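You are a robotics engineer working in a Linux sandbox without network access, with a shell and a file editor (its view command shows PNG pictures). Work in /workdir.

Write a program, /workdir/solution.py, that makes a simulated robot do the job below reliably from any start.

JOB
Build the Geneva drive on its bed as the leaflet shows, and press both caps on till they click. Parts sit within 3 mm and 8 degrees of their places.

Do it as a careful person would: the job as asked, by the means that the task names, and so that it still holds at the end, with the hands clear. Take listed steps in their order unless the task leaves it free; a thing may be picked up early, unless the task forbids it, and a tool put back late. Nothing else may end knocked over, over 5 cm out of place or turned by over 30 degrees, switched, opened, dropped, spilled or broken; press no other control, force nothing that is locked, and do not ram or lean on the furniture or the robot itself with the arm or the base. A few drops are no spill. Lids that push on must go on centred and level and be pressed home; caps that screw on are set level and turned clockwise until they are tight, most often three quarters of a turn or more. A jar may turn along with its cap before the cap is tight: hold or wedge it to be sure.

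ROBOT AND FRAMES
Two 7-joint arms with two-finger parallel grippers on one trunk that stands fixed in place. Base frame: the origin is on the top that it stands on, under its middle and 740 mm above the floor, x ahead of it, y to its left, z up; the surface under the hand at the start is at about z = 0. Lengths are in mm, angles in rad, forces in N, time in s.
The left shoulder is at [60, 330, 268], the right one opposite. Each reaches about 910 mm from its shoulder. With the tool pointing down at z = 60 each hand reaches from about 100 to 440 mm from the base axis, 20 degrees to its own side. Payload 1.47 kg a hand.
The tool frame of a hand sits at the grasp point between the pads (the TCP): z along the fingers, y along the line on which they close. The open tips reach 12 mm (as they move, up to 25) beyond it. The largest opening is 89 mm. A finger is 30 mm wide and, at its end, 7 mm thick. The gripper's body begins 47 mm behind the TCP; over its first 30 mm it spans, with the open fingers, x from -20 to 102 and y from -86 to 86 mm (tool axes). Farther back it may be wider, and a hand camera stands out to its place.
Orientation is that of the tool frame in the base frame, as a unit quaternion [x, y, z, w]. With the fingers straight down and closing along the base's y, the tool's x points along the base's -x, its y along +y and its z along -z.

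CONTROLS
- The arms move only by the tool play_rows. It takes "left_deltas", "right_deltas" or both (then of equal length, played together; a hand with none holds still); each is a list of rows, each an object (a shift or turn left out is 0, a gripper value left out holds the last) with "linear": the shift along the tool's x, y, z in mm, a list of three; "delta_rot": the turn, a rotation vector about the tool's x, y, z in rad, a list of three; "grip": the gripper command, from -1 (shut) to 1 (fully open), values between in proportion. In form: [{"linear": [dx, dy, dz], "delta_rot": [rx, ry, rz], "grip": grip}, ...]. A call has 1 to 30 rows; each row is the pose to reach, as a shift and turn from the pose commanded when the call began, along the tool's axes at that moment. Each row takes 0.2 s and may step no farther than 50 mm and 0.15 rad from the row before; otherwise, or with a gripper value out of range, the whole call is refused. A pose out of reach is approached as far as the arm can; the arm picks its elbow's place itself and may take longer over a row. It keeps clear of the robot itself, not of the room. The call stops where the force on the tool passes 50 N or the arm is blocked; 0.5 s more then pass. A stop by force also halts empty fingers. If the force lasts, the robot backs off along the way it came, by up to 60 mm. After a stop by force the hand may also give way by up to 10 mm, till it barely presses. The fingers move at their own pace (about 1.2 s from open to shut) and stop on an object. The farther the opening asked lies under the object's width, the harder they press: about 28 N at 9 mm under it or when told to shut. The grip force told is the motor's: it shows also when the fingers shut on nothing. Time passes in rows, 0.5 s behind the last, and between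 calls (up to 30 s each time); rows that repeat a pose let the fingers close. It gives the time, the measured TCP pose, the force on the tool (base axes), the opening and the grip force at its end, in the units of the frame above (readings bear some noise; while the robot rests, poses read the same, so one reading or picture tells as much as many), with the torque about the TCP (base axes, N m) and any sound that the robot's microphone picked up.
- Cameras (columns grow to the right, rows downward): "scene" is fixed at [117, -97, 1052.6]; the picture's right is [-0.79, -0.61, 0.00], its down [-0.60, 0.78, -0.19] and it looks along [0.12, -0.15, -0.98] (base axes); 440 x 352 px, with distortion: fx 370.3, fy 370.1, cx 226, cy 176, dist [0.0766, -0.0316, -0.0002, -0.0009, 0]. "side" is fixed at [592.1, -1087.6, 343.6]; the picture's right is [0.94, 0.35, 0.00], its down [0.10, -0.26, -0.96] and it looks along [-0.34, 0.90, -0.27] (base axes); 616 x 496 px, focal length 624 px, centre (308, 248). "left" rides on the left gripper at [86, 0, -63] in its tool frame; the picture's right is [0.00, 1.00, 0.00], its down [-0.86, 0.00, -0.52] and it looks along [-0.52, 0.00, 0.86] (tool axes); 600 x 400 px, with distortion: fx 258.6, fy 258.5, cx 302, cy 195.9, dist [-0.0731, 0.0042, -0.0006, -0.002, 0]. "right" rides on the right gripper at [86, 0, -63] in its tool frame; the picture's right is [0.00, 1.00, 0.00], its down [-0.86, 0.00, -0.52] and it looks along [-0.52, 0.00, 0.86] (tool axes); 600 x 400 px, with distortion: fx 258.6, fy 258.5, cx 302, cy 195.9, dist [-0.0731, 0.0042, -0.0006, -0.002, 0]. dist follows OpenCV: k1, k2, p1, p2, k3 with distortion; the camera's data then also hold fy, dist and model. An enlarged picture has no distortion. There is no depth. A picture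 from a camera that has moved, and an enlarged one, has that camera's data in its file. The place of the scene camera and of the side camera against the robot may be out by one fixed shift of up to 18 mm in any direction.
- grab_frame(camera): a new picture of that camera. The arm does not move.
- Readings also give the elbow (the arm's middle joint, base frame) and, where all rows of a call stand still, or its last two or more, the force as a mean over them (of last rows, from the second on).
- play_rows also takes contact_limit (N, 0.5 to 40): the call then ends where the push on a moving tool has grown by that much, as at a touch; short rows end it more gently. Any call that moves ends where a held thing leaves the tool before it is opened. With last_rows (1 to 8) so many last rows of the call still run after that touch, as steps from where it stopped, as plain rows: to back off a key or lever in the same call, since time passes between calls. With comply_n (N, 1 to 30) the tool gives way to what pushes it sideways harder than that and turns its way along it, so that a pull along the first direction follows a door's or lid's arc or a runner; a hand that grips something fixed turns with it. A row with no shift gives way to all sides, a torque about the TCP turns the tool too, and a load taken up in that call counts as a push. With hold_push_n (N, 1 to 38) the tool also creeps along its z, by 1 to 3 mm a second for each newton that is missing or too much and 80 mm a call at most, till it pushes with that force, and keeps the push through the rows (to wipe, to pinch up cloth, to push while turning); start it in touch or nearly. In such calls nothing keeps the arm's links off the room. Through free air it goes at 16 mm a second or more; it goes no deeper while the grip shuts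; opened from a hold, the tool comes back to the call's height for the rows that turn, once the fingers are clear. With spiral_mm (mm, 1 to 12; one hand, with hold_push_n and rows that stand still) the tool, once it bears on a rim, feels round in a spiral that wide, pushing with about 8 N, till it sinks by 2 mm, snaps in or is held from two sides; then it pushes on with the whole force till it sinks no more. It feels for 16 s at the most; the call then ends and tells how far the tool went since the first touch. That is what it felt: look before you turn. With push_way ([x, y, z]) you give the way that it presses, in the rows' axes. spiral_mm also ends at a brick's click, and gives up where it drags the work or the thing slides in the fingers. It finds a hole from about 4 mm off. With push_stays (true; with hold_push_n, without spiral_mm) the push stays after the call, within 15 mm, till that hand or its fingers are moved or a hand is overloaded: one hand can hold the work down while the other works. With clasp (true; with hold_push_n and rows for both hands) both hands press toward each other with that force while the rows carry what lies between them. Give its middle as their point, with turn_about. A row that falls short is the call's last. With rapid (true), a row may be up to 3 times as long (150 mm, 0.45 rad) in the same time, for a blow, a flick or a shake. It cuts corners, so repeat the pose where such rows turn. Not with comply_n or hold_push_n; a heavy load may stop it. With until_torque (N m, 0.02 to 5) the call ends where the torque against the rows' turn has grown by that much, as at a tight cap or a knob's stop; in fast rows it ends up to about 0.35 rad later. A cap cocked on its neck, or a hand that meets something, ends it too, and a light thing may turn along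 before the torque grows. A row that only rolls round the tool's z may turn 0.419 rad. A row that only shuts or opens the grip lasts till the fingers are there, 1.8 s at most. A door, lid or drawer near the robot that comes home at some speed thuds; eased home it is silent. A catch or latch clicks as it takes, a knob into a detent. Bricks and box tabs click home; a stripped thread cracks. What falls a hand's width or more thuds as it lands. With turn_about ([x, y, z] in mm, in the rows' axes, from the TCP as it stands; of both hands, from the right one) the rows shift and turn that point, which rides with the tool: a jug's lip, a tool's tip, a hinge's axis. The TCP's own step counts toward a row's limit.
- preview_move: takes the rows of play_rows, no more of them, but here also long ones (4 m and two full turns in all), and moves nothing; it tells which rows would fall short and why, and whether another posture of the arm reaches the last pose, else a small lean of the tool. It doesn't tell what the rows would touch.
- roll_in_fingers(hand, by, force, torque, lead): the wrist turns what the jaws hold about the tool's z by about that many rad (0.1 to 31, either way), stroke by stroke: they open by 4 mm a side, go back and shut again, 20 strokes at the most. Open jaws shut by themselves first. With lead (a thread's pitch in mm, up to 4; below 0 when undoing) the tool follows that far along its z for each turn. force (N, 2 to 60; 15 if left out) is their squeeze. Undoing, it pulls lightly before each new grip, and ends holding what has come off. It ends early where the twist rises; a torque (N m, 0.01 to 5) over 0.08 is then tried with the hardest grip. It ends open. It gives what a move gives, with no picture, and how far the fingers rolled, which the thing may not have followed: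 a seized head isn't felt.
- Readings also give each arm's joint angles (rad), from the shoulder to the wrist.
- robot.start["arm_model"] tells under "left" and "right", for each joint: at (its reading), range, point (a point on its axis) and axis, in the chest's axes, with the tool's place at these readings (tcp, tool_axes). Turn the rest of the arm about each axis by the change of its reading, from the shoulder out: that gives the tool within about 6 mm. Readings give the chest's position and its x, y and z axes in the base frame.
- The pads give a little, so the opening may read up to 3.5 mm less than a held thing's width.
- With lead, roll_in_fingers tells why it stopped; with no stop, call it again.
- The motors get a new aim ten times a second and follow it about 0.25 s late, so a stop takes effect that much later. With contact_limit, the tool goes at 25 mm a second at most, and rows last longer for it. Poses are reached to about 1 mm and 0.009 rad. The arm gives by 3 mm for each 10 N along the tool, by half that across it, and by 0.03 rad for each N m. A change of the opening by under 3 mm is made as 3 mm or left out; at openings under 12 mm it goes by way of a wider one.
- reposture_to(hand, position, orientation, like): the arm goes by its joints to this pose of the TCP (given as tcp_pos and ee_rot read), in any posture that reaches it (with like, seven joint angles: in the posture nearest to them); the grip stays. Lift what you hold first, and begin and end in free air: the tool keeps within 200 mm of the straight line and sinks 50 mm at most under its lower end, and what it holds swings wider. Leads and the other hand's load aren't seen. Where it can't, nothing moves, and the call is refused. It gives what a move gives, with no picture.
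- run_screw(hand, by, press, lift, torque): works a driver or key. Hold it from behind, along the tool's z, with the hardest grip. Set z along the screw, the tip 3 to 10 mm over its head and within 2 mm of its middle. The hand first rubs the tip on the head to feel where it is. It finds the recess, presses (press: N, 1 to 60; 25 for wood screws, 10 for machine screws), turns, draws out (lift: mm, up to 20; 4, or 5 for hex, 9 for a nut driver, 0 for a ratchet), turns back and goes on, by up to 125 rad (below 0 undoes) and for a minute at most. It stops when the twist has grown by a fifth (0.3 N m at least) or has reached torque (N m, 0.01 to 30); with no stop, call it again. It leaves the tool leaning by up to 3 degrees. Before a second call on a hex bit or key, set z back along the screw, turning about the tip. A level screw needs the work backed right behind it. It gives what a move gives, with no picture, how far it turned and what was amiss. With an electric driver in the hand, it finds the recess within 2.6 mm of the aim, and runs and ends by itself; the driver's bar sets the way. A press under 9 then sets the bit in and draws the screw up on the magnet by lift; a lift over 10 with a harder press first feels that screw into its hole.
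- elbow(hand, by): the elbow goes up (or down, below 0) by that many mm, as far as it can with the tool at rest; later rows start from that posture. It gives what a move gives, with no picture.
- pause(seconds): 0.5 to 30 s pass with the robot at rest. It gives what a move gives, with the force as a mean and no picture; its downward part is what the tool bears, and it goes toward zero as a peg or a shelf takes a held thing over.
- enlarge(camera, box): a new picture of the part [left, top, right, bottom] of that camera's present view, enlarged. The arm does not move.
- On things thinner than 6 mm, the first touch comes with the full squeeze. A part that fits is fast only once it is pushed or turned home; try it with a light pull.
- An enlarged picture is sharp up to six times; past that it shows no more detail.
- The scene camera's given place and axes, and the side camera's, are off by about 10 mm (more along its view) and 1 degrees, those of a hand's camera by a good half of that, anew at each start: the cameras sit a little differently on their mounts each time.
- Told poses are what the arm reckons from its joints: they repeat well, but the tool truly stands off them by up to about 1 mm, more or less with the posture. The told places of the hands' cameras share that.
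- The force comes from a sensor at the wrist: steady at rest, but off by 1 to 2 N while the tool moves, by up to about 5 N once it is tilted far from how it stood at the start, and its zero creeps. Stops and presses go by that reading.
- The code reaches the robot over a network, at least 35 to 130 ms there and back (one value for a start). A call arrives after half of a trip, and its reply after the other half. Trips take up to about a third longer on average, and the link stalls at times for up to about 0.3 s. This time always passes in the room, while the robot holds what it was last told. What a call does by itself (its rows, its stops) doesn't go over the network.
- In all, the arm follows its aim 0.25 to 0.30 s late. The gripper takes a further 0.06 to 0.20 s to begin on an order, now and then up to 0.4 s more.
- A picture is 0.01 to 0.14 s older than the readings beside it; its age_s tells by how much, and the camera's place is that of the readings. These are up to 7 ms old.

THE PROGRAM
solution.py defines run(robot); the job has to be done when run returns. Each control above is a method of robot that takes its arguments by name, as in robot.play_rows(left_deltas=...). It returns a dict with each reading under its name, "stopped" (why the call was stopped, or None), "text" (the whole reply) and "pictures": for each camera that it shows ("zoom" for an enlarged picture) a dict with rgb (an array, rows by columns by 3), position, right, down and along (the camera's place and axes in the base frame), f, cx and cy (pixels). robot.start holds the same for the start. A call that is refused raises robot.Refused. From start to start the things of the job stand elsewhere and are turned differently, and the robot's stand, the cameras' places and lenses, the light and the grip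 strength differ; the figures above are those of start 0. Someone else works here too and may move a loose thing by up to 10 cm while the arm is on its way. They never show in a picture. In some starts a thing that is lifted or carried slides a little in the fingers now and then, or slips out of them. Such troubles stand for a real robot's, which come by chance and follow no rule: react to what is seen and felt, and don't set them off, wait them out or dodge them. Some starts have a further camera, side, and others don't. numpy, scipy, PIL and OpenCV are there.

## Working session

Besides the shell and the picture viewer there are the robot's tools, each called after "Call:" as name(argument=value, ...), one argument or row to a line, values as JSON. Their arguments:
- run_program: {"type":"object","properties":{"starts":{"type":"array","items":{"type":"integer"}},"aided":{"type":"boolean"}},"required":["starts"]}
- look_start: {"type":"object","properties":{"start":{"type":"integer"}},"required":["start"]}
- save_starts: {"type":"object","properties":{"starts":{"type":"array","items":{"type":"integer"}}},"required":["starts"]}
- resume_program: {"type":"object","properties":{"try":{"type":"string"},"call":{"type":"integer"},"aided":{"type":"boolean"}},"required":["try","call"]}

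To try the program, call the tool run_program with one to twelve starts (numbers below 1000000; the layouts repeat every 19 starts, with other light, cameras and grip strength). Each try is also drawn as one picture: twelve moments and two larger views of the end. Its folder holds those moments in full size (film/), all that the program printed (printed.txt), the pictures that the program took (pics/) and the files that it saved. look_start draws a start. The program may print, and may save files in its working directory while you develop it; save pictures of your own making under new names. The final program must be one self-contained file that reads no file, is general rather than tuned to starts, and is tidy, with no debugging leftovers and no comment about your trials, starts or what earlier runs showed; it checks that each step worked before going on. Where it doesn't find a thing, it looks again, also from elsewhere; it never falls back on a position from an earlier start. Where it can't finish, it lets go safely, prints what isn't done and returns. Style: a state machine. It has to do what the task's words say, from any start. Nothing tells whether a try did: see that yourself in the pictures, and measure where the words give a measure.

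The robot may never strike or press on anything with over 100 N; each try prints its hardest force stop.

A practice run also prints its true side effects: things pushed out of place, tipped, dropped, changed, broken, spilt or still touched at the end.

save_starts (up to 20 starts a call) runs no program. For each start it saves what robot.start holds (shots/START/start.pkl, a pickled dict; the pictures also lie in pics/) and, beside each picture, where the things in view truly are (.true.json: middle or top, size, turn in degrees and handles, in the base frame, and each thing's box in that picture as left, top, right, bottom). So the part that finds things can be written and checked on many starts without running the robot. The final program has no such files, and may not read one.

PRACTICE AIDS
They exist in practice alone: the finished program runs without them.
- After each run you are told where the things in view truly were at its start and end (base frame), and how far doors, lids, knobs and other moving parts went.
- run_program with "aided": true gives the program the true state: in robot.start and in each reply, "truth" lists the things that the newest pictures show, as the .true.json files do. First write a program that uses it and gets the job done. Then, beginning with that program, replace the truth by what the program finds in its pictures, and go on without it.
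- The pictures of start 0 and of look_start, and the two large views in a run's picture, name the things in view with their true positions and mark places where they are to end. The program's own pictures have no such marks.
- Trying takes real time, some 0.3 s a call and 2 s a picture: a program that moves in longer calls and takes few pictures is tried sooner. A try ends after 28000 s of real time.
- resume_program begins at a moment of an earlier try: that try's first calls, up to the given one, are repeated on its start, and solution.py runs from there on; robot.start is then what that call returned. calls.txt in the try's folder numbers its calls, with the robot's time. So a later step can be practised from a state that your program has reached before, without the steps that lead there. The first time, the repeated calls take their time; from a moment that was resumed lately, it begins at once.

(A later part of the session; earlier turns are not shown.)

```bash
cd /workdir; cat src/20_vision.py src/22_fit.py src/24_camera.py src/26_find.py
```

```text
# ------------------------------------------------------------------ pictures


class View:
    """A picture without distortion and the camera that took it."""

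    def __init__(self, rgb, pose, f, centre):
        self.rgb, self.pose, self.f, self.centre = rgb, pose, f, np.asarray(centre, float)
        self.size = np.array(rgb.shape[1::-1])
        self.tone = cv2.GaussianBlur(np.log(rgb.astype(np.float32) + 20), (0, 0), 1.0)

    @property
    def eye(self):
        return self.pose[:3, 3]

    def project(self, points):
        local = (points - self.eye) @ self.pose[:3, :3]
        return self.centre + self.f * local[..., :2] / np.maximum(local[..., 2:], 1.0)

    def scale(self, point):
        """Pixels to the millimetre at a point."""
        return self.f / max((point - self.eye) @ self.pose[:3, 2], 1.0)

    def on_plane(self, pixels, z):
        rays = np.c_[(np.atleast_2d(pixels) - self.centre) / self.f, np.ones(len(np.atleast_2d(pixels)))] @ self.pose[:3, :3].T
        return self.eye + rays * (self.eye[2] - z) / np.maximum(-rays[:, 2:], 1e-3)

    def shows(self, pixels, margin=2):
        return ((pixels >= margin) & (pixels < self.size - 1 - margin)).all(-1)

    def edges(self, shape, pose, spacing, others=()):
        """World points, pixels and unit image normals on the visible edges of a shape."""
        points, along = shape.edge_points(apply(inv(pose), self.eye), spacing / self.scale(apply(pose, shape.middle)))
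        points, along = apply(pose, points), along @ pose[:3, :3].T
        pixels = self.project(points)
        tangent = self.project(points + 0.1 * along) - pixels
        seen = self.shows(pixels) & (norm(tangent, axis=1) > 0.02 * self.scale(pose[:3, 3]))
        for other, at in others:
            back = inv(at)
            seen[seen] = ~other.hides(apply(back, points[seen]), apply(back, self.eye))
        return points[seen], pixels[seen], unit(tangent[seen])[:, ::-1] * (1, -1)

    def contrast(self, pixels, normals, reach):
        """Edge strength, from 0 to 1, at every half pixel along the normals."""
        steps = np.arange(-2 * reach - 1, 2 * reach + 2) / 2
        total = 0
        for aside in (-1.5, 0, 1.5):
            at = (pixels + aside * normals[:, ::-1] * (1, -1))[:, None] + steps[:, None] * normals[:, None]
            total = total + cv2.remap(self.tone, at.astype(np.float32), None, cv2.INTER_LINEAR, borderMode=cv2.BORDER_REPLICATE)
        return steps[1:-1], norm(total[:, 2:] - total[:, :-2], axis=2) / 3

    def peaks(self, pixels, normals, reach):
        """Offsets along the normals at which edges lie, and how clear each is."""
        steps, slope = self.contrast(pixels, normals, reach)
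        left, middle, right = slope[:, :-2], slope[:, 1:-1], slope[:, 2:]
        peak = (middle > left) & (middle >= right)
        fine = np.where(peak, 0.25 * (left - right) / np.minimum(left + right - 2 * middle, -1e-6), 0)
        return steps[1:-1] + fine, peak * middle ** 2 / (middle ** 2 + 0.05 ** 2)


def nudged(pose, step, pivot):
    """The pose shifted by step[:3] and turned by step[3:] about the pivot."""
    turn = spin(step[3:])
    return frame(turn @ (pose[:3, 3] - pivot) + pivot + step[:3], turn @ pose[:3, :3])


def pixel_jacobian(view, points, normals, pivot):
    """How far each edge point moves along its normal as its body shifts and turns about the pivot."""
    local = (points - view.eye) @ view.pose[:3, :3]
    push = np.c_[normals, -(normals * local[:, :2]).sum(1) / local[:, 2]] * view.f / local[:, 2:]
    push = push @ view.pose[:3, :3].T
    return np.c_[push, np.cross(points - pivot, push)]


def settle(jacobian, offsets, clarity, stiffness, drift, widths):
    """The step that lays most edge points on edges, found with an ever narrower tolerance."""
    step = np.zeros(jacobian.shape[1])
    for width in widths:
        pull = clarity * np.exp(-0.5 * ((offsets - (jacobian @ step)[:, None]) / width) ** 2)
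        total = pull.sum(1) + 1e-9
        weight = total / (total + 0.3) / width ** 2
        step = np.linalg.solve(jacobian.T * weight @ jacobian + stiffness,
                               jacobian.T @ (weight * (pull * offsets).sum(1) / total) - stiffness @ drift)
    return step


def support(view, shape, pose, others=()):
    """How much more of the shape's edges is backed by the picture than chance gives, and their number."""
    _, pixels, normals = view.edges(shape, pose, 4, others)
    if len(pixels) < 8:
        return 0.0, 0
    offsets, clarity = view.peaks(pixels, normals, 3)
    return float((clarity * (np.abs(offsets) < 1.2)).max(1).mean()), len(pixels)


def refine(views, shape, pose, slack, others=(), reach=6):
    """Fits the pose to the edges in the views; slack is how far each of its six figures may be off."""
    stiffness = np.diag(1 / np.asarray(slack, float) ** 2)
    first = pose
    for widths in (np.geomspace(reach / 2, 1.0, 8), np.geomspace(1.5, 0.7, 6), np.full(4, 0.7)):
        pivot = apply(pose, shape.middle)
        rows = []
        for view in views:
            points, pixels, normals = view.edges(shape, pose, 4, others)
            if len(points):
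                rows.append((pixel_jacobian(view, points, normals, pivot), *view.peaks(pixels, normals, reach)))
        if not rows:
            break
        drift = np.r_[pivot - apply(first, shape.middle), rotvec(pose @ inv(first))]
        pose = nudged(pose, settle(*map(np.concatenate, zip(*rows)), stiffness, drift, widths), pivot)
    return pose


def sweep(view, shape, poses, reach, others=(), size=40):
    """Slides each pose by up to reach mm across the picture; gives (score, pose) of its best place."""
    centre = apply(poses[0], shape.middle)
    scale = view.scale(centre)
    shrink = min(1.0, size / (shape.radius * scale))
    slide = int(reach * scale * shrink) + 1
    half = slide + int(2.2 * shape.radius * scale * shrink) + 2
    origin = view.project(centre) - half / shrink
    tone = cv2.GaussianBlur(view.tone, (0, 0), 0.5 / shrink) if shrink < 0.7 else view.tone
    patch = cv2.warpAffine(tone, np.c_[np.eye(2) * shrink, -origin * shrink], (2 * half + 1,) * 2, borderMode=cv2.BORDER_REPLICATE)
    dx, dy = cv2.Sobel(patch, -1, 1, 0, scale=0.125), cv2.Sobel(patch, -1, 0, 1, scale=0.125)
    xx, xy, yy = (dx * dx).sum(2), (dx * dy).sum(2), (dy * dy).sum(2)
    maps = []
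    for angle in np.arange(12) * np.pi / 12:
        c, s = np.cos(angle), np.sin(angle)
        across = c * c * xx + 2 * c * s * xy + s * s * yy
        maps.append(((across / (xx + yy + 1e-9)) ** 4 * across / (across + 0.04 ** 2)).astype(np.float32))
    found = []
    for pose in poses:
        _, pixels, normals = view.edges(shape, pose, 2.5 / shrink, others)
        cells = np.round((pixels - origin) * shrink).astype(int) - slide
        bins = np.round(np.arctan2(normals[:, 1], normals[:, 0]) / (np.pi / 12)).astype(int) % 12
        inside = ((cells >= 0) & (cells <= 2 * (half - slide))).all(1)
        total = np.zeros((2 * slide + 1,) * 2, np.float32)
        for (u, v), k in zip(cells[inside], bins[inside]):
            total += maps[k][v:v + 2 * slide + 1, u:u + 2 * slide + 1]
        _, best, _, at = cv2.minMaxLoc(total)
        middle = apply(pose, shape.middle)
        moved = view.on_plane(view.project(middle) + (np.array(at) - slide) / shrink, middle[2])[0]
        found.append((best / max(inside.sum(), 20), shifted(pose, moved - middle)))
    return sorted(found, key=lambda item: -item[0])


def told_place(picture):
    axes = np.array([picture["right"], picture["down"], picture["along"]]).T
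    return frame(picture["position"], Rotation.from_matrix(axes).as_matrix())


class Camera:
    """Takes pictures; fix is how far it truly stands off its told place."""

    def __init__(self, robot, name):
        self.robot, self.name, self.fix = robot, name, np.eye(4)
        picture = robot.start["pictures"][name]
        self.whole = View(picture["rgb"], told_place(picture), picture["f"], (picture["cx"], picture["cy"]))

    def enlarge(self, centre, zoom):
        half = (self.whole.size - 1) / zoom / 2
        centre = np.clip(centre, half + 0.2, self.whole.size - half - 0.2)
        picture = self.robot.enlarge(camera=self.name, box=np.r_[centre - half, centre + half].tolist())["pictures"]["zoom"]
        return View(picture["rgb"], told_place(picture) @ self.fix, picture["f"], (picture["cx"], picture["cy"]))

    def close_up(self, points):
        """A picture just wide enough to show the points."""
        pixels = self.whole.project(points)
        low, high = np.clip([pixels.min(0), pixels.max(0)], 0, self.whole.size)
        return self.enlarge((low + high) / 2, np.clip((self.whole.size / (high - low + 6)).min(), 1, 5))

    def panorama(self, tiles=3):
        """All that the camera sees, pieced together from enlarged pictures."""
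        f, centre, size = self.whole.f * tiles, self.whole.centre * tiles, self.whole.size * tiles
        rgb = np.full((size[1], size[0], 3), np.nan, np.float32)
        for place in np.ndindex(tiles, tiles):
            tile = self.enlarge((np.array(place) + 0.5) * self.whole.size / tiles, 0.94 * tiles)
            warp = np.c_[np.eye(2) * f / tile.f, centre - tile.centre * f / tile.f]
            piece = cv2.warpAffine(tile.rgb + np.float32(1), warp, rgb.shape[1::-1], borderValue=(np.nan,) * 3)
            shared = np.isfinite(piece + rgb).all(2)
            gain = np.median(rgb[shared] / piece[shared]) if shared.any() else 1
            rgb = np.where(np.isfinite(rgb), rgb, piece * gain)
        return View(np.nan_to_num(rgb), tile.pose, f, centre)


class Chart:
    """A picture laid flat on the bench, telling where the bench's wood is covered by something else."""

    CELL, CORNER, SIZE = 2.0, np.array([-250.0, -850.0]), (700, 800)

    def __init__(self, view, blockers):
        self.view = view
        tone = cv2.GaussianBlur(np.log(view.rgb.astype(np.float32) + 6), (0, 0), 1.2)
        tint = np.dstack([tone[..., 0] - tone[..., 1], tone[..., 1] - tone[..., 2], tone.mean(2)])
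        self.seen = (view.rgb.max(2) > 0).astype(np.uint8)
        for ball in blockers[(blockers[:, :3] - view.eye) @ view.pose[:3, 2] > blockers[:, 3]]:
            cv2.circle(self.seen, tuple(view.project(ball[:3]).astype(int).tolist()), int(ball[3] * view.scale(ball[:3])), 0, -1)
        warm = (tint[..., 0] > 0.2) & (tint[..., 1] > 0.2)
        wood = warm & (norm(tint[..., :2] - np.median(tint[warm, :2], axis=0), axis=2) < 0.15) if warm.any() else warm
        small = cv2.resize(np.dstack([tint, np.ones_like(wood)]) * wood[..., None], None, fx=0.125, fy=0.125, interpolation=cv2.INTER_AREA)
        small = cv2.GaussianBlur(small, (0, 0), 5) + 0.02 * small.mean((0, 1)) + 1e-9
        self.tint = tint - cv2.resize(small[..., :3] / small[..., 3:], tint.shape[1::-1])
        self.odd = np.clip(norm(self.tint / (0.14, 0.22, 0.38), axis=2) - 0.7, 0, 1).astype(np.float32)
        self.hues = {"any": self.odd, "black": self.odd * (self.tint[..., :2].sum(2) < -0.1),
                     "yellow": self.odd * (self.tint[..., 1] - self.tint[..., 0] > 0.2)}

    def flatten(self, image, z):
        """The image over the chart's cells, at a height."""
        cells = np.array([(0, 0), (1, 0), (0, 1), (1, 1)], np.float32) * self.view.size.min() / 8 + self.view.size / 2
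        places = (self.view.on_plane(cells, z)[:, :2] - self.CORNER) / self.CELL
        warp = cv2.getPerspectiveTransform(cells.astype(np.float32), places.astype(np.float32))
        image = cv2.GaussianBlur(image.astype(np.float32), (0, 0), 0.8)
        ahead = (np.dstack([self.cells(), np.full(self.SIZE[::-1], z)]) - self.view.eye) @ self.view.pose[:3, 2] > 0
        return cv2.warpPerspective(image, warp, self.SIZE) * ahead

    def cells(self):
        return np.dstack(np.meshgrid(*map(np.arange, self.SIZE))) * self.CELL + self.CORNER

    def cover(self, shape, pose):
        """Takes what a thing covers out of the search."""
        if ((apply(pose, shape.corners) - self.view.eye) @ self.view.pose[:3, 2]).max() < 1:
            return
        outline = cv2.convexHull(self.view.project(apply(pose, shape.corners)).clip(-1e4, 1e4).astype(np.int32))
        cv2.fillConvexPoly(self.seen, outline, 0)
        cv2.polylines(self.seen, [outline], True, 0, 7)

    def spots(self, kind, count):
        """Places where a patch of a part's size and hue stands out from the wood round it, best first."""
        (inner, outer), z = kind.spot, kind.rest + 0.8 * kind.shape.middle[2]
        seen, odd = self.flatten(self.seen, z), self.flatten(self.hues[kind.hue] * self.seen, z)
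        reach = int(outer / self.CELL) + 5
        distance = np.hypot(*np.mgrid[-reach:reach + 1, -reach:reach + 1]) * self.CELL
        disc, ring = (distance <= inner) * 1.0, ((distance > outer + 2) & (distance <= outer + 10)) * 1.0
        stand = cv2.filter2D(odd, -1, disc / disc.sum()) - 1.5 * cv2.filter2D(odd + 0.3 * (1 - seen), -1, ring / ring.sum())
        for _ in range(count):
            _, best, _, at = cv2.minMaxLoc(stand)
            if best < 0.08:
                return
            yield np.array(at) * self.CELL + self.CORNER
            cv2.circle(stand, at, reach, 0, -1)

    def sample(self, image, points, outside=0.0):
        pixels = self.view.project(points)
        u, v = np.moveaxis(np.clip(pixels, 0, self.view.size - 1).astype(int), -1, 0)
        return np.where(self.view.shows(pixels) & (self.seen[v, u] > 0), image[v, u], outside)

    def leaflet(self):
        """The best fit of a board of paper that stands on the wood, as (score, pose of its lower edge)."""
        paper = cv2.GaussianBlur(np.where((self.tint[..., 0] < -0.15) & (self.tint[..., 2] > -0.1), 1.0, self.odd - 1), (0, 0), 3)
        face = apply(LEAFLET_LEAN, [(x, y, 0) for x in np.linspace(-198, 198, 7) for y in (12, 100, 200, 290)])
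        beside = np.vstack([apply(LEAFLET_LEAN, [(x, y, 0) for x in (-226, 226) for y in (10, 50, 90, 130)]),
                            [(x, -16, 0) for x in np.linspace(-190, 190, 8)]])
        places, yaws = self.cells()[::10, ::10].reshape(-1, 2), np.arange(0, TAU, 0.1)
        places = places[self.sample(paper, np.c_[places, np.zeros(len(places))], -1) > -0.9]
        for _ in range(2):
            scores = [self.sample(paper, apply(flat(yaw=yaw), face) + np.c_[places, 0 * places[:, 0]][:, None]).mean(1)
                      - self.sample(paper, apply(flat(yaw=yaw), beside) + np.c_[places, 0 * places[:, 0]][:, None]).mean(1)
                      for yaw in yaws]
            k, n = np.unravel_index(np.argmax(scores), np.shape(scores))
            best = scores[k][n], flat(*places[n], 0, yaws[k])
            places, yaws = places[n] + np.mgrid[-20:21:4, -20:21:4].reshape(2, -1).T, yaws[k] + np.arange(-0.1, 0.11, 0.02)
        return best

    def outline_match(self, kind, pose):
        """How well a part's outline agrees with what stands out from the wood, 1 at best."""
        mask = np.zeros(self.seen.shape, np.uint8)
        for prism in kind.shape.prisms:
            rings = [self.view.project(apply(pose, np.c_[prism.outline, np.full(len(prism.outline), z)])) for z in (prism.z0, prism.z1)]
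            for polygon in rings + list(np.stack(rings + [np.roll(ring, 1, 0) for ring in rings[::-1]], 1)):
                cv2.fillPoly(mask, [np.round(polygon * 4).clip(-1e5, 1e5).astype(np.int32)], 1, shift=2)
        away = cv2.distanceTransform(1 - mask, cv2.DIST_L2, 3) / self.view.scale(pose[:3, 3])
        inside, around, odd = mask > 0, (away > 2.5) & (away < 8), self.hues[kind.hue]
        return (odd * self.seen)[inside].sum() / max(inside.sum(), 1) - odd[around].sum() / max(around.sum(), 1)

    def candidates(self, kind):
        """Likely poses of a kind of part, as (score, pose), best first."""
        found = []
        for place in self.spots(kind, 4 if kind.period else 10):
            poses = [flat(*place, kind.rest, yaw) @ flat(*-kind.shape.middle[:2]) for yaw in kind.turns(0.07)]
            edges, pose = sweep(self.view, kind.shape, poses, min(3 + kind.spot[1] - kind.spot[0], 25))[0]
            found.append(((2 * edges + self.outline_match(kind, pose)) / 3, pose))
        return sorted(found, key=lambda item: -item[0])
```

```bash
cd /workdir; cat src/30_arm.py src/32_move.py src/40_bench.py
```

```text
# ------------------------------------------------------------------ the robot's body

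WIDEST = 89.0
STOWED = np.array([-2.85, 0, 1.28, 1.2, 0, np.pi - 1.2, 0])    # hand out at the side, shoulder housing turned away
MAST = np.array([(0, 0, 25, 55), (0, 0, 70, 45), (45, 0, 100, 35), (0, 0, 100, 35), (-50, 0, 105, 35)]
                + [(-0.2 * (z - 100), 0, z, 25) for z in range(130, 900, 30)], float)


def tip_reach(opening):
    """How far the fingertips stand beyond the tool's centre; they swing back as the jaws open."""
    return (55 ** 2 - (opening / 2 - 9) ** 2) ** 0.5 - 29.8


def blocks(boxes):
    return Shape(*(Prism(rectangle(x1 - x0, y1 - y0, (x0 + x1) / 2, (y0 + y1) / 2), z0, z1) for x0, x1, y0, y1, z0, z1 in boxes))


@cache
def fingers_shape(opening):
    """The two fingers with their links, in the tool's frame."""
    tip, half = tip_reach(opening), opening / 2
    links = ((15, half, half + 7, tip - 42, tip), (10, half + 5, half + 14, tip - 50, tip - 8),
             (14, half + 2, half + 24, tip - 60, tip - 35), (12, half, max(half + 42, 60), -70, tip - 52))
    return blocks((-width, width, *sorted((side * inner, side * outer)), z0, z1)
                  for side in (-1, 1) for width, inner, outer, z0, z1 in links)


@cache
def hand_shape(opening):
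    """The whole gripper with its camera."""
    body = blocks([(-20, 20, -60, 60, -77, -47), (-38, 38, -62, 62, -175, -77), (-62, -30, -20, 20, -120, -70),
                   (68, 106, -16, 16, -100, -47), (30, 72, -8, 8, -125, -70)])
    return Shape(*body.prisms, *fingers_shape(opening).prisms)


def gap_to_boxes(shape, pose, balls):
    """The least distance between a shape's bounding boxes and some balls (x, y, z, radius)."""
    balls = balls[norm(balls[:, :3] - apply(pose, shape.middle), axis=1) < shape.radius + balls[:, 3] + 30]
    points = (balls[:, None, :3] - pose[:3, 3]) @ pose[:3, :3]
    beyond = np.abs(points - shape.boxes[0]) - shape.boxes[1]
    distance = norm(np.maximum(beyond, 0), axis=2) + np.minimum(beyond.max(2), 0)
    return (distance - balls[:, 3:]).min(initial=30.0)


def gap_between(first, second):
    return (cdist(first[:, :3], second[:, :3]) - first[:, 3:] - second[:, 3]).min(initial=1e3)


class Linkage:
    """One arm's joints."""

    def __init__(self, model, chest):
        self.at = np.array(model["at"])
        self.low, self.high = np.array(model["range"]).T
        self.points, self.axes = np.array(model["point"]) + chest, unit(np.array(model["axis"]))
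        self.tool = frame(np.array(model["tcp"]) + chest, Rotation.from_matrix(np.array(model["tool_axes"]).T).as_matrix())
        self.shoulder = self.points[0]
        self.sense = np.sign(self.forward(np.zeros(7))[2].sum(1))
        self.column = np.array([(*self.shoulder[:2], z, 63 if z < 30 else 55) for z in range(0, 280, 30)])

    def forward(self, joints):
        pose, points, axes = np.eye(4), np.empty((7, 3)), np.empty((7, 3))
        for k, (point, axis) in enumerate(zip(self.points, self.axes)):
            points[k], axes[k] = pose[:3, :3] @ point + pose[:3, 3], pose[:3, :3] @ axis
            turn = spin(axis * (joints[k] - self.at[k]))
            pose = pose @ frame(point - turn @ point, turn)
        return pose @ self.tool, points, axes

    def solve(self, pose, joints, upright=False):
        """Joints near the given ones that reach the pose, with the elbow on top if upright; else None."""
        joints = np.array(joints, float)
        for _ in range(25):
            tool, points, axes = self.forward(joints)
            error = np.r_[(pose[:3, 3] - tool[:3, 3]) / 300, cv2.Rodrigues(pose[:3, :3] @ tool[:3, :3].T)[0][:, 0]]
            jacobian = np.r_[np.cross(axes, tool[:3, 3] - points).T / 300, axes.T]
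            if upright:
                error, jacobian = np.r_[error, -joints[2]], np.r_[jacobian, np.eye(7)[2:3]]
            if np.abs(error).max() < 1e-3:
                return joints if ((joints > self.low + 0.12) & (joints < self.high - 0.12)).all() else None
            step = jacobian.T @ np.linalg.solve(jacobian @ jacobian.T + 1e-4 * np.eye(len(error)), error)
            joints += step * min(1.0, 0.5 / np.abs(step).max())
        return None

    def polar(self, pose):
        """A tool pose as bearing and distance from the shoulder, height, yaw against the bearing, and lean."""
        east, north, _ = pose[:3, 3] - self.shoulder
        bearing = np.arctan2(north, east)
        yaw = np.arctan2(pose[0, 1], -pose[1, 1])
        return np.r_[bearing, np.hypot(east, north), pose[2, 3], wrap(yaw - bearing), rotvec(pointing_down(yaw).T @ pose[:3, :3])]

    def from_polar(self, polar):
        bearing, distance, z, yaw = polar[:4]
        position = self.shoulder + distance * np.array([np.cos(bearing), np.sin(bearing), 0])
        return frame((*position[:2], z), pointing_down(yaw + bearing) @ spin(polar[4:]))

    def posture(self, pose):
        """The joints for a pose with the elbow on top, or None."""
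        east, north, _ = apply(pose, (0, 0, -270)) - self.shoulder
        bearing, distance = np.arctan2(north, east), min(np.hypot(east, north), 690)
        seed = np.array([bearing, (distance - 400) / 260, 0, 1.9 - (distance - 450) / 270, 0, 1.0, -self.polar(pose)[3]])
        return self.solve(pose, seed * self.sense, upright=True)

    def balls(self, joints):
        """Balls that cover the links from the shoulder to the wrist."""
        tool, points, axes = self.forward(joints)
        shoulder, elbow, wrist = points[1], points[3], points[5]
        _, housing, upper, hinge, fore, across, _ = axes * self.sense[0]    # the arms are mirror images
        bow = -across
        runs = [(shoulder + 70 * housing, shoulder + 110 * upper + 70 * housing, 52),
                (shoulder + 130 * upper + 35 * housing, shoulder + 190 * upper, 52), (shoulder + 190 * upper, elbow, 52),
                (elbow - 55 * hinge, wrist - 260 * fore - 30 * hinge, 48), (wrist - 260 * fore, wrist - 170 * fore, 48),
                (wrist - 170 * fore + 40 * bow, wrist - 60 * fore + 85 * bow, 38), (wrist + 70 * bow, wrist, 46),
                (wrist, apply(tool, (0, 0, -265)), 46), (apply(tool, (0, 0, -275)), apply(tool, (0, 0, -165)), 44)]
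        return np.vstack([np.c_[np.linspace(a, b, 4), np.full(4, radius)] for a, b, radius in runs])


def straight(start, end, step=45.0):
    """Poses along a straight line, each within a row's reach of the one before."""
    shift, turn = end[:3, 3] - start[:3, 3], rotvec(end @ inv(start))
    count = int(max(norm(shift) / step, norm(turn) / 0.14)) + 1
    return [nudged(start, np.r_[shift, turn] * k / count, start[:3, 3]) for k in range(1, count + 1)]


class Arm:
    """One arm with its gripper and camera."""

    def __init__(self, robot, side):
        self.robot, self.side = robot, side
        self.linkage = Linkage(robot.start["arm_model"][side], np.array(robot.start["chest position"]))
        self.camera = Camera(robot, side)
        self.mount = inv(self.tool_pose(robot.start)) @ self.camera.whole.pose
        self.calibrated = self.stowed = False
        self.rest = self.linkage.forward(STOWED)[0]
        self.read(robot.start)

    def tool_pose(self, reply):
        return frame(reply[self.side + "_tcp_pos"], Rotation.from_quat(reply[self.side + "_ee_rot"]).as_matrix())

    def read(self, reply):
        self.pose, self.reply = self.tool_pose(reply), reply
        self.joints = np.array(reply[self.side + "_joint angles"])
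        self.opening = reply[self.side + "_opening"]
        self.force = np.array(reply.get(self.side + "_mean force", reply[self.side + "_ft_force"]))
        self.camera.whole.pose = self.pose @ self.mount @ self.camera.fix

    def balls(self, joints):
        return np.vstack([self.linkage.column, self.linkage.balls(joints)])

    def polar(self):
        """Where the tool is, with its yaw counted the way the wrist is wound."""
        polar = self.linkage.polar(self.pose)
        wound = -self.linkage.sense[6] * self.joints[6]
        polar[3] = wound + wrap(polar[3] - wound)
        return polar

    def swing(self, *stations):
        """Poses from here through the polar stations."""
        poses, stations = [], [self.polar(), *stations]
        for a, b in zip(stations, stations[1:]):
            way = b - a
            length = norm([way[0] * max(a[1], b[1]), way[1], way[2]])
            count = int(max(length / 45, norm([way[0] + way[3], norm(way[4:])]) / 0.135, abs(way[3]) / 0.2)) + 1
            poses += [self.linkage.from_polar(a + way * k / count) for k in range(1, count + 1)]
        return poses

    def play(self, poses, opening=None, **options):
        """Runs through the poses; tells whether it got to the last without being stopped."""
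        grip = {} if opening is None else {"grip": float(np.clip(2 * opening / WIDEST - 1, -1, 1))}
        for k in range(0, len(poses), 20):
            steps = [inv(self.pose) @ pose for pose in poses[k:k + 20]]
            rows = [{"linear": step[:3, 3].tolist(), "delta_rot": rotvec(step).tolist(), **grip} for step in steps]
            self.read(self.robot.play_rows(**{self.side + "_deltas": rows}, **options))
            miss = inv(self.pose) @ poses[k + len(rows) - 1]
            if self.reply["stopped"] or norm(miss[:3, 3]) > 4 or norm(rotvec(miss)) > 0.03:
                return False
        return True

    def move(self, pose, step=45.0, **options):
        return self.play(straight(self.pose, pose, step), **options)

    def lift(self, by, **options):
        return self.move(shifted(self.pose, (0, 0, by)), **options)

    def grip(self, opening):
        self.play([self.pose] * 2, opening)

    def holds(self, width):
        return -4.5 < self.opening - width < 2.5

    def repose(self, pose, joints):
        self.read(self.robot.reposture_to(hand=self.side, position=pose[:3, 3].tolist(), like=list(map(float, joints)),
                                          orientation=Rotation.from_matrix(pose[:3, :3]).as_quat().tolist()))

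    def raise_elbow(self, anyway=False):
        """Puts the elbow back on top if it has sunk to one side."""
        upright = self.linkage.posture(self.pose)
        if anyway or upright is None or self.linkage.forward(upright)[1][3, 2] > self.linkage.forward(self.joints)[1][3, 2] + 15:
            self.read(self.robot.elbow(hand=self.side, by=200))


# ------------------------------------------------------------------ what is known of the bench


class Thing:
    """A thing with its pose on what carries it: the bench (None), another thing, or an arm."""

    def __init__(self, kind, base=None, seat=None, depth=0.0):
        self.kind, self.shape = kind, kind.shape
        self.base, self.seat, self.depth = base, seat, depth    # where it belongs, and how far it slides on
        self.carrier, self.local, self.doubt = None, None, 0.0
        self.fitted, self.mistaken = False, []

    @property
    def known(self):
        return self.local is not None

    @property
    def pose(self):
        return self.local if self.carrier is None else self.carrier.pose @ self.local

    @property
    def middle(self):
        return apply(self.pose, self.shape.middle)

    @property
    def home(self):
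        return self.base.pose @ self.seat

    def put(self, pose, carrier=None, doubt=0.0):
        self.carrier, self.doubt = carrier, doubt
        self.local = pose if carrier is None else inv(carrier.pose) @ pose

    def forget(self):
        self.carrier, self.local, self.fitted = None, None, False

    def balls(self, margin):
        return np.c_[apply(self.pose, self.shape.cloud), np.full(len(self.shape.cloud), margin + self.doubt)]


class Bench:
    """The bed, the parts in the leaflet's order, and what else is in the arms' way."""

    def __init__(self, arms):
        self.arms = arms
        self.bed, self.block, self.leaflet = Thing(BED_KIND), Thing(BLOCK_KIND), Thing(LEAFLET_KIND)
        crank = Thing(CRANK_KIND, self.bed, flat(CRANK_POST, 0, 23), 53)
        star = Thing(STAR_KIND, self.bed, flat(STAR_POST, 0, 32), 44)
        self.parts = [Thing(SHORT_KIND, self.bed, flat(CRANK_POST, 0, 15), 61),
                      Thing(TALL_KIND, self.bed, flat(STAR_POST, 0, 15), 61),
                      crank, Thing(ROLLER_KIND, crank, flat(-35, 0, 8), 12), star,
                      Thing(HANDLE_KIND, crank, flat(0, 0, 33), 20), Thing(DIAL_KIND, star, flat(0, 0, 24), 20),
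                      Thing(POINTER_KIND, self.bed, flat(SOCKET, 0, 15), 15),
                      Thing(CAP_KIND, self.bed, flat(CRANK_POST, 0, 66.5), 9.5),
                      Thing(CAP_KIND, self.bed, flat(STAR_POST, 0, 66.5), 9.5)]

    def things(self, but=()):
        """The things whose places are known and that no hand holds."""
        return [thing for thing in (self.bed, self.block, *self.parts)
                if thing.known and not isinstance(thing.carrier, Arm) and thing not in but]

    @property
    def cruise(self):
        """The height above which nothing stands on the bench but the leaflet."""
        return max([76] + [apply(thing.pose, thing.shape.corners)[:, 2].max() for thing in self.things()]) + 12

    def fixtures(self, arm):
        """Balls round what is tall: the mast, the other arm and the leaflet."""
        balls = [MAST] + [other.balls(STOWED) for other in self.arms if other is not arm]
        if self.leaflet.known:
            face = apply(LEAFLET_LEAN, [(x, y, -6) for x in np.linspace(-205, 205, 22) for y in np.linspace(10, 300, 16)])
            rear = [(x, y, z) for x in np.linspace(-190, 190, 7) for y in (170, 240, 310, 380) for z in (50, 130, 210)]
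            balls += [np.c_[apply(self.leaflet.pose, face), np.full(len(face), 14 + self.leaflet.doubt)],
                      np.c_[apply(self.leaflet.pose, rear), np.full(len(rear), 50 + self.leaflet.doubt)]]
        return np.vstack(balls)

    def room(self, arm, touching=(), without=()):
        """The space round an arm; it may come right up to the bed's things and to those in touching."""
        return Room(arm, self.fixtures(arm), [thing.balls(0 if thing.fitted or thing in (self.bed, *touching) else 2.5)
                                              for thing in self.things(without)])


class Room:
    """Tells which poses an arm can take without touching anything."""

    def __init__(self, arm, fixtures, things):
        self.arm, self.linkage, self.fixtures = arm, arm.linkage, fixtures
        self.solid = np.vstack([fixtures, arm.linkage.column, *things])

    def gap(self, tool, opening, held=None):
        """The least distance from the hand, and what it holds, to anything else."""
        bodies = [(hand_shape(round(opening)), tool)] + ([(held.shape, tool @ held.local)] if held else [])
        return min(min(gap_to_boxes(shape, pose, self.solid), apply(pose, shape.corners)[:, 2].min())
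                   for shape, pose in bodies)

    def reaches(self, tool, spare=0.0):
        """Whether the arm gets there, with that much to spare both ways, and its links stay clear."""
        outward = unit((tool[:3, 3] - self.linkage.shoulder) * (1, 1, 0))
        for shift in {-spare, spare}:
            joints = self.linkage.posture(shifted(tool, shift * outward))
            if joints is None or gap_between(self.linkage.balls(joints), self.fixtures) < 5:
                return False
        return True

    def rate(self, tool, opening, above):
        """How good a pose is to come down to from the one above; None if it won't do."""
        wrist = abs(self.linkage.polar(tool)[3])
        if wrist > 2.7 or self.gap(tool, opening) < 0.5 or not (self.reaches(tool, 12) and self.reaches(above, 12)):
            return None
        low = shifted(tool, (0, 0, 8))
        gap = min(self.gap(pose, opening) for pose in (low, (low + above) / 2, above))
        return min(gap, 9) - 0.6 * wrist ** 2 if gap > 0.5 else None

    def route(self, goal, opening, held=None):
        """Poses that lead clear of everything from the arm's place to the goal, or None."""
        here = self.arm.pose
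        ends = [(pose[:3, 3], self.gap(pose, opening, held) - 0.5, self.reaches(pose)) for pose in (here, goal)]

        def passable(pose):
            near = [end for end in ends if norm(pose[:3, 3] - end[0]) < 100]
            return (self.gap(pose, opening, held) >= min([8] + [end[1] for end in near])
                    and (self.reaches(pose) or not all(end[2] for end in near)))

        for stations in detours(self.arm.polar(), self.linkage.polar(goal)):
            poses = self.arm.swing(*stations)
            if all(map(passable, poses[2::4])) and all(map(passable, poses)):
                return poses
        return None


def detours(start, end):
    """Lists of polar stations that lead to the end: the direct way first, then higher, nearer in, or at random."""
    low = max(start[2], end[2])
    for height in sorted({low, low + 50, *(z for z in (250, 340, 420) if z > low)}):
        for farthest in (1000, 560, 440, 320):
            yield [np.r_[at[0], min(at[1], farthest), height, at[3:]] for at in (start, end)] + [end]
    chance = np.random.default_rng(0)
    for _ in range(400):
        stations = [start + (end - start) * share for share in np.sort(chance.random(2) * 1.4 - 0.2).clip(0, 1)]
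        for station in stations:
            station[:3] += chance.normal(0, 0.2), chance.normal(0, 80), abs(chance.normal(0, 120))
            station[1] = max(station[1], 100)
        yield stations + [end]


# ------------------------------------------------------------------ choosing a grasp

TILTS = ((0,), (0.2, -0.2), (0.37, -0.37), (0.55,), (0.72,), (0.9,))
PLAY = 11.0     # how much wider than a part the jaws open round it


def grasp_pose(grip, yaw, tilt):
    """The tool in a part's frame, with the fingers' lowest corner just above the grip's low end."""
    side = -1 if tilt < 0 else 1
    lead = min(15 * np.cos(tilt), 0.3 * (grip.high - grip.low) / max(abs(np.tan(tilt)), 1e-6))
    corner = np.array([grip.x - side * lead * np.cos(yaw), -side * lead * np.sin(yaw), grip.low + 1.5])
    axes = pointing_down(yaw, tilt)
    return frame(corner - axes @ (-15 * side, 0, tip_reach(grip.width)), axes)


def drawn_back(tool, rise):
    """A tool pose raised by rise: straight up at first, then along the fingers."""
    return shifted(tool, np.array([0, 0, 18]) + tool[:3, 2] * (rise - 18) / tool[2, 2])


def twins(kind, pose):
    """All the poses in which a part looks as it does in the given one."""
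    return [pose @ flat(yaw=yaw) for yaw in np.arange(0, TAU - 0.01, kind.period or TAU / 24)]


@dataclass
class Plan:
    """An arm, its grasp in the part's frame, and the pose in which the part is to be left."""

    arm: Arm
    grip: Grip
    grasp: np.ndarray
    goal: np.ndarray
    merit: float


def best_goal(room, goals, grasp, grip, cruise):
    """The best of the goals to bring a held part down to, as (merit, goal), or None."""
    rated = [(room.rate(goal @ grasp, grip.width + PLAY, shifted(goal @ grasp, (0, 0, cruise - goal[2, 3]))), goal) for goal in goals]
    return max((item for item in rated if item[0] is not None), key=lambda item: item[0], default=None)


def plan_move(bench, part, goals, arms):
    """The best way to take the part to one of the goals, tilting no more than need be; or None."""
    rooms = [(bench.room(arm, [part]), bench.room(arm, without=[part])) for arm in arms]
    cruise = bench.cruise
    rise = cruise - part.pose[2, 3]
    for tilts in TILTS:
        for (here, there), grip in product(rooms, part.kind.grips):
            picks = [(here.rate(part.pose @ grasp, grip.width + PLAY, drawn_back(part.pose @ grasp, rise)), grasp)
                     for grasp in (grasp_pose(grip, yaw, tilt) for tilt in tilts for yaw in grip.yaws)]
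            picks = sorted((pick for pick in picks if pick[0] is not None), key=lambda pick: -pick[0])
            plans = []
            for merit, grasp in picks:
                end = best_goal(there, goals, grasp, grip, cruise)
                if end:
                    plans.append(Plan(here.arm, grip, grasp, end[1], merit + end[0]))
                if len(plans) * len(goals) >= 16:
                    break
            if plans:
                return max(plans, key=lambda plan: plan.merit)
    return None
```

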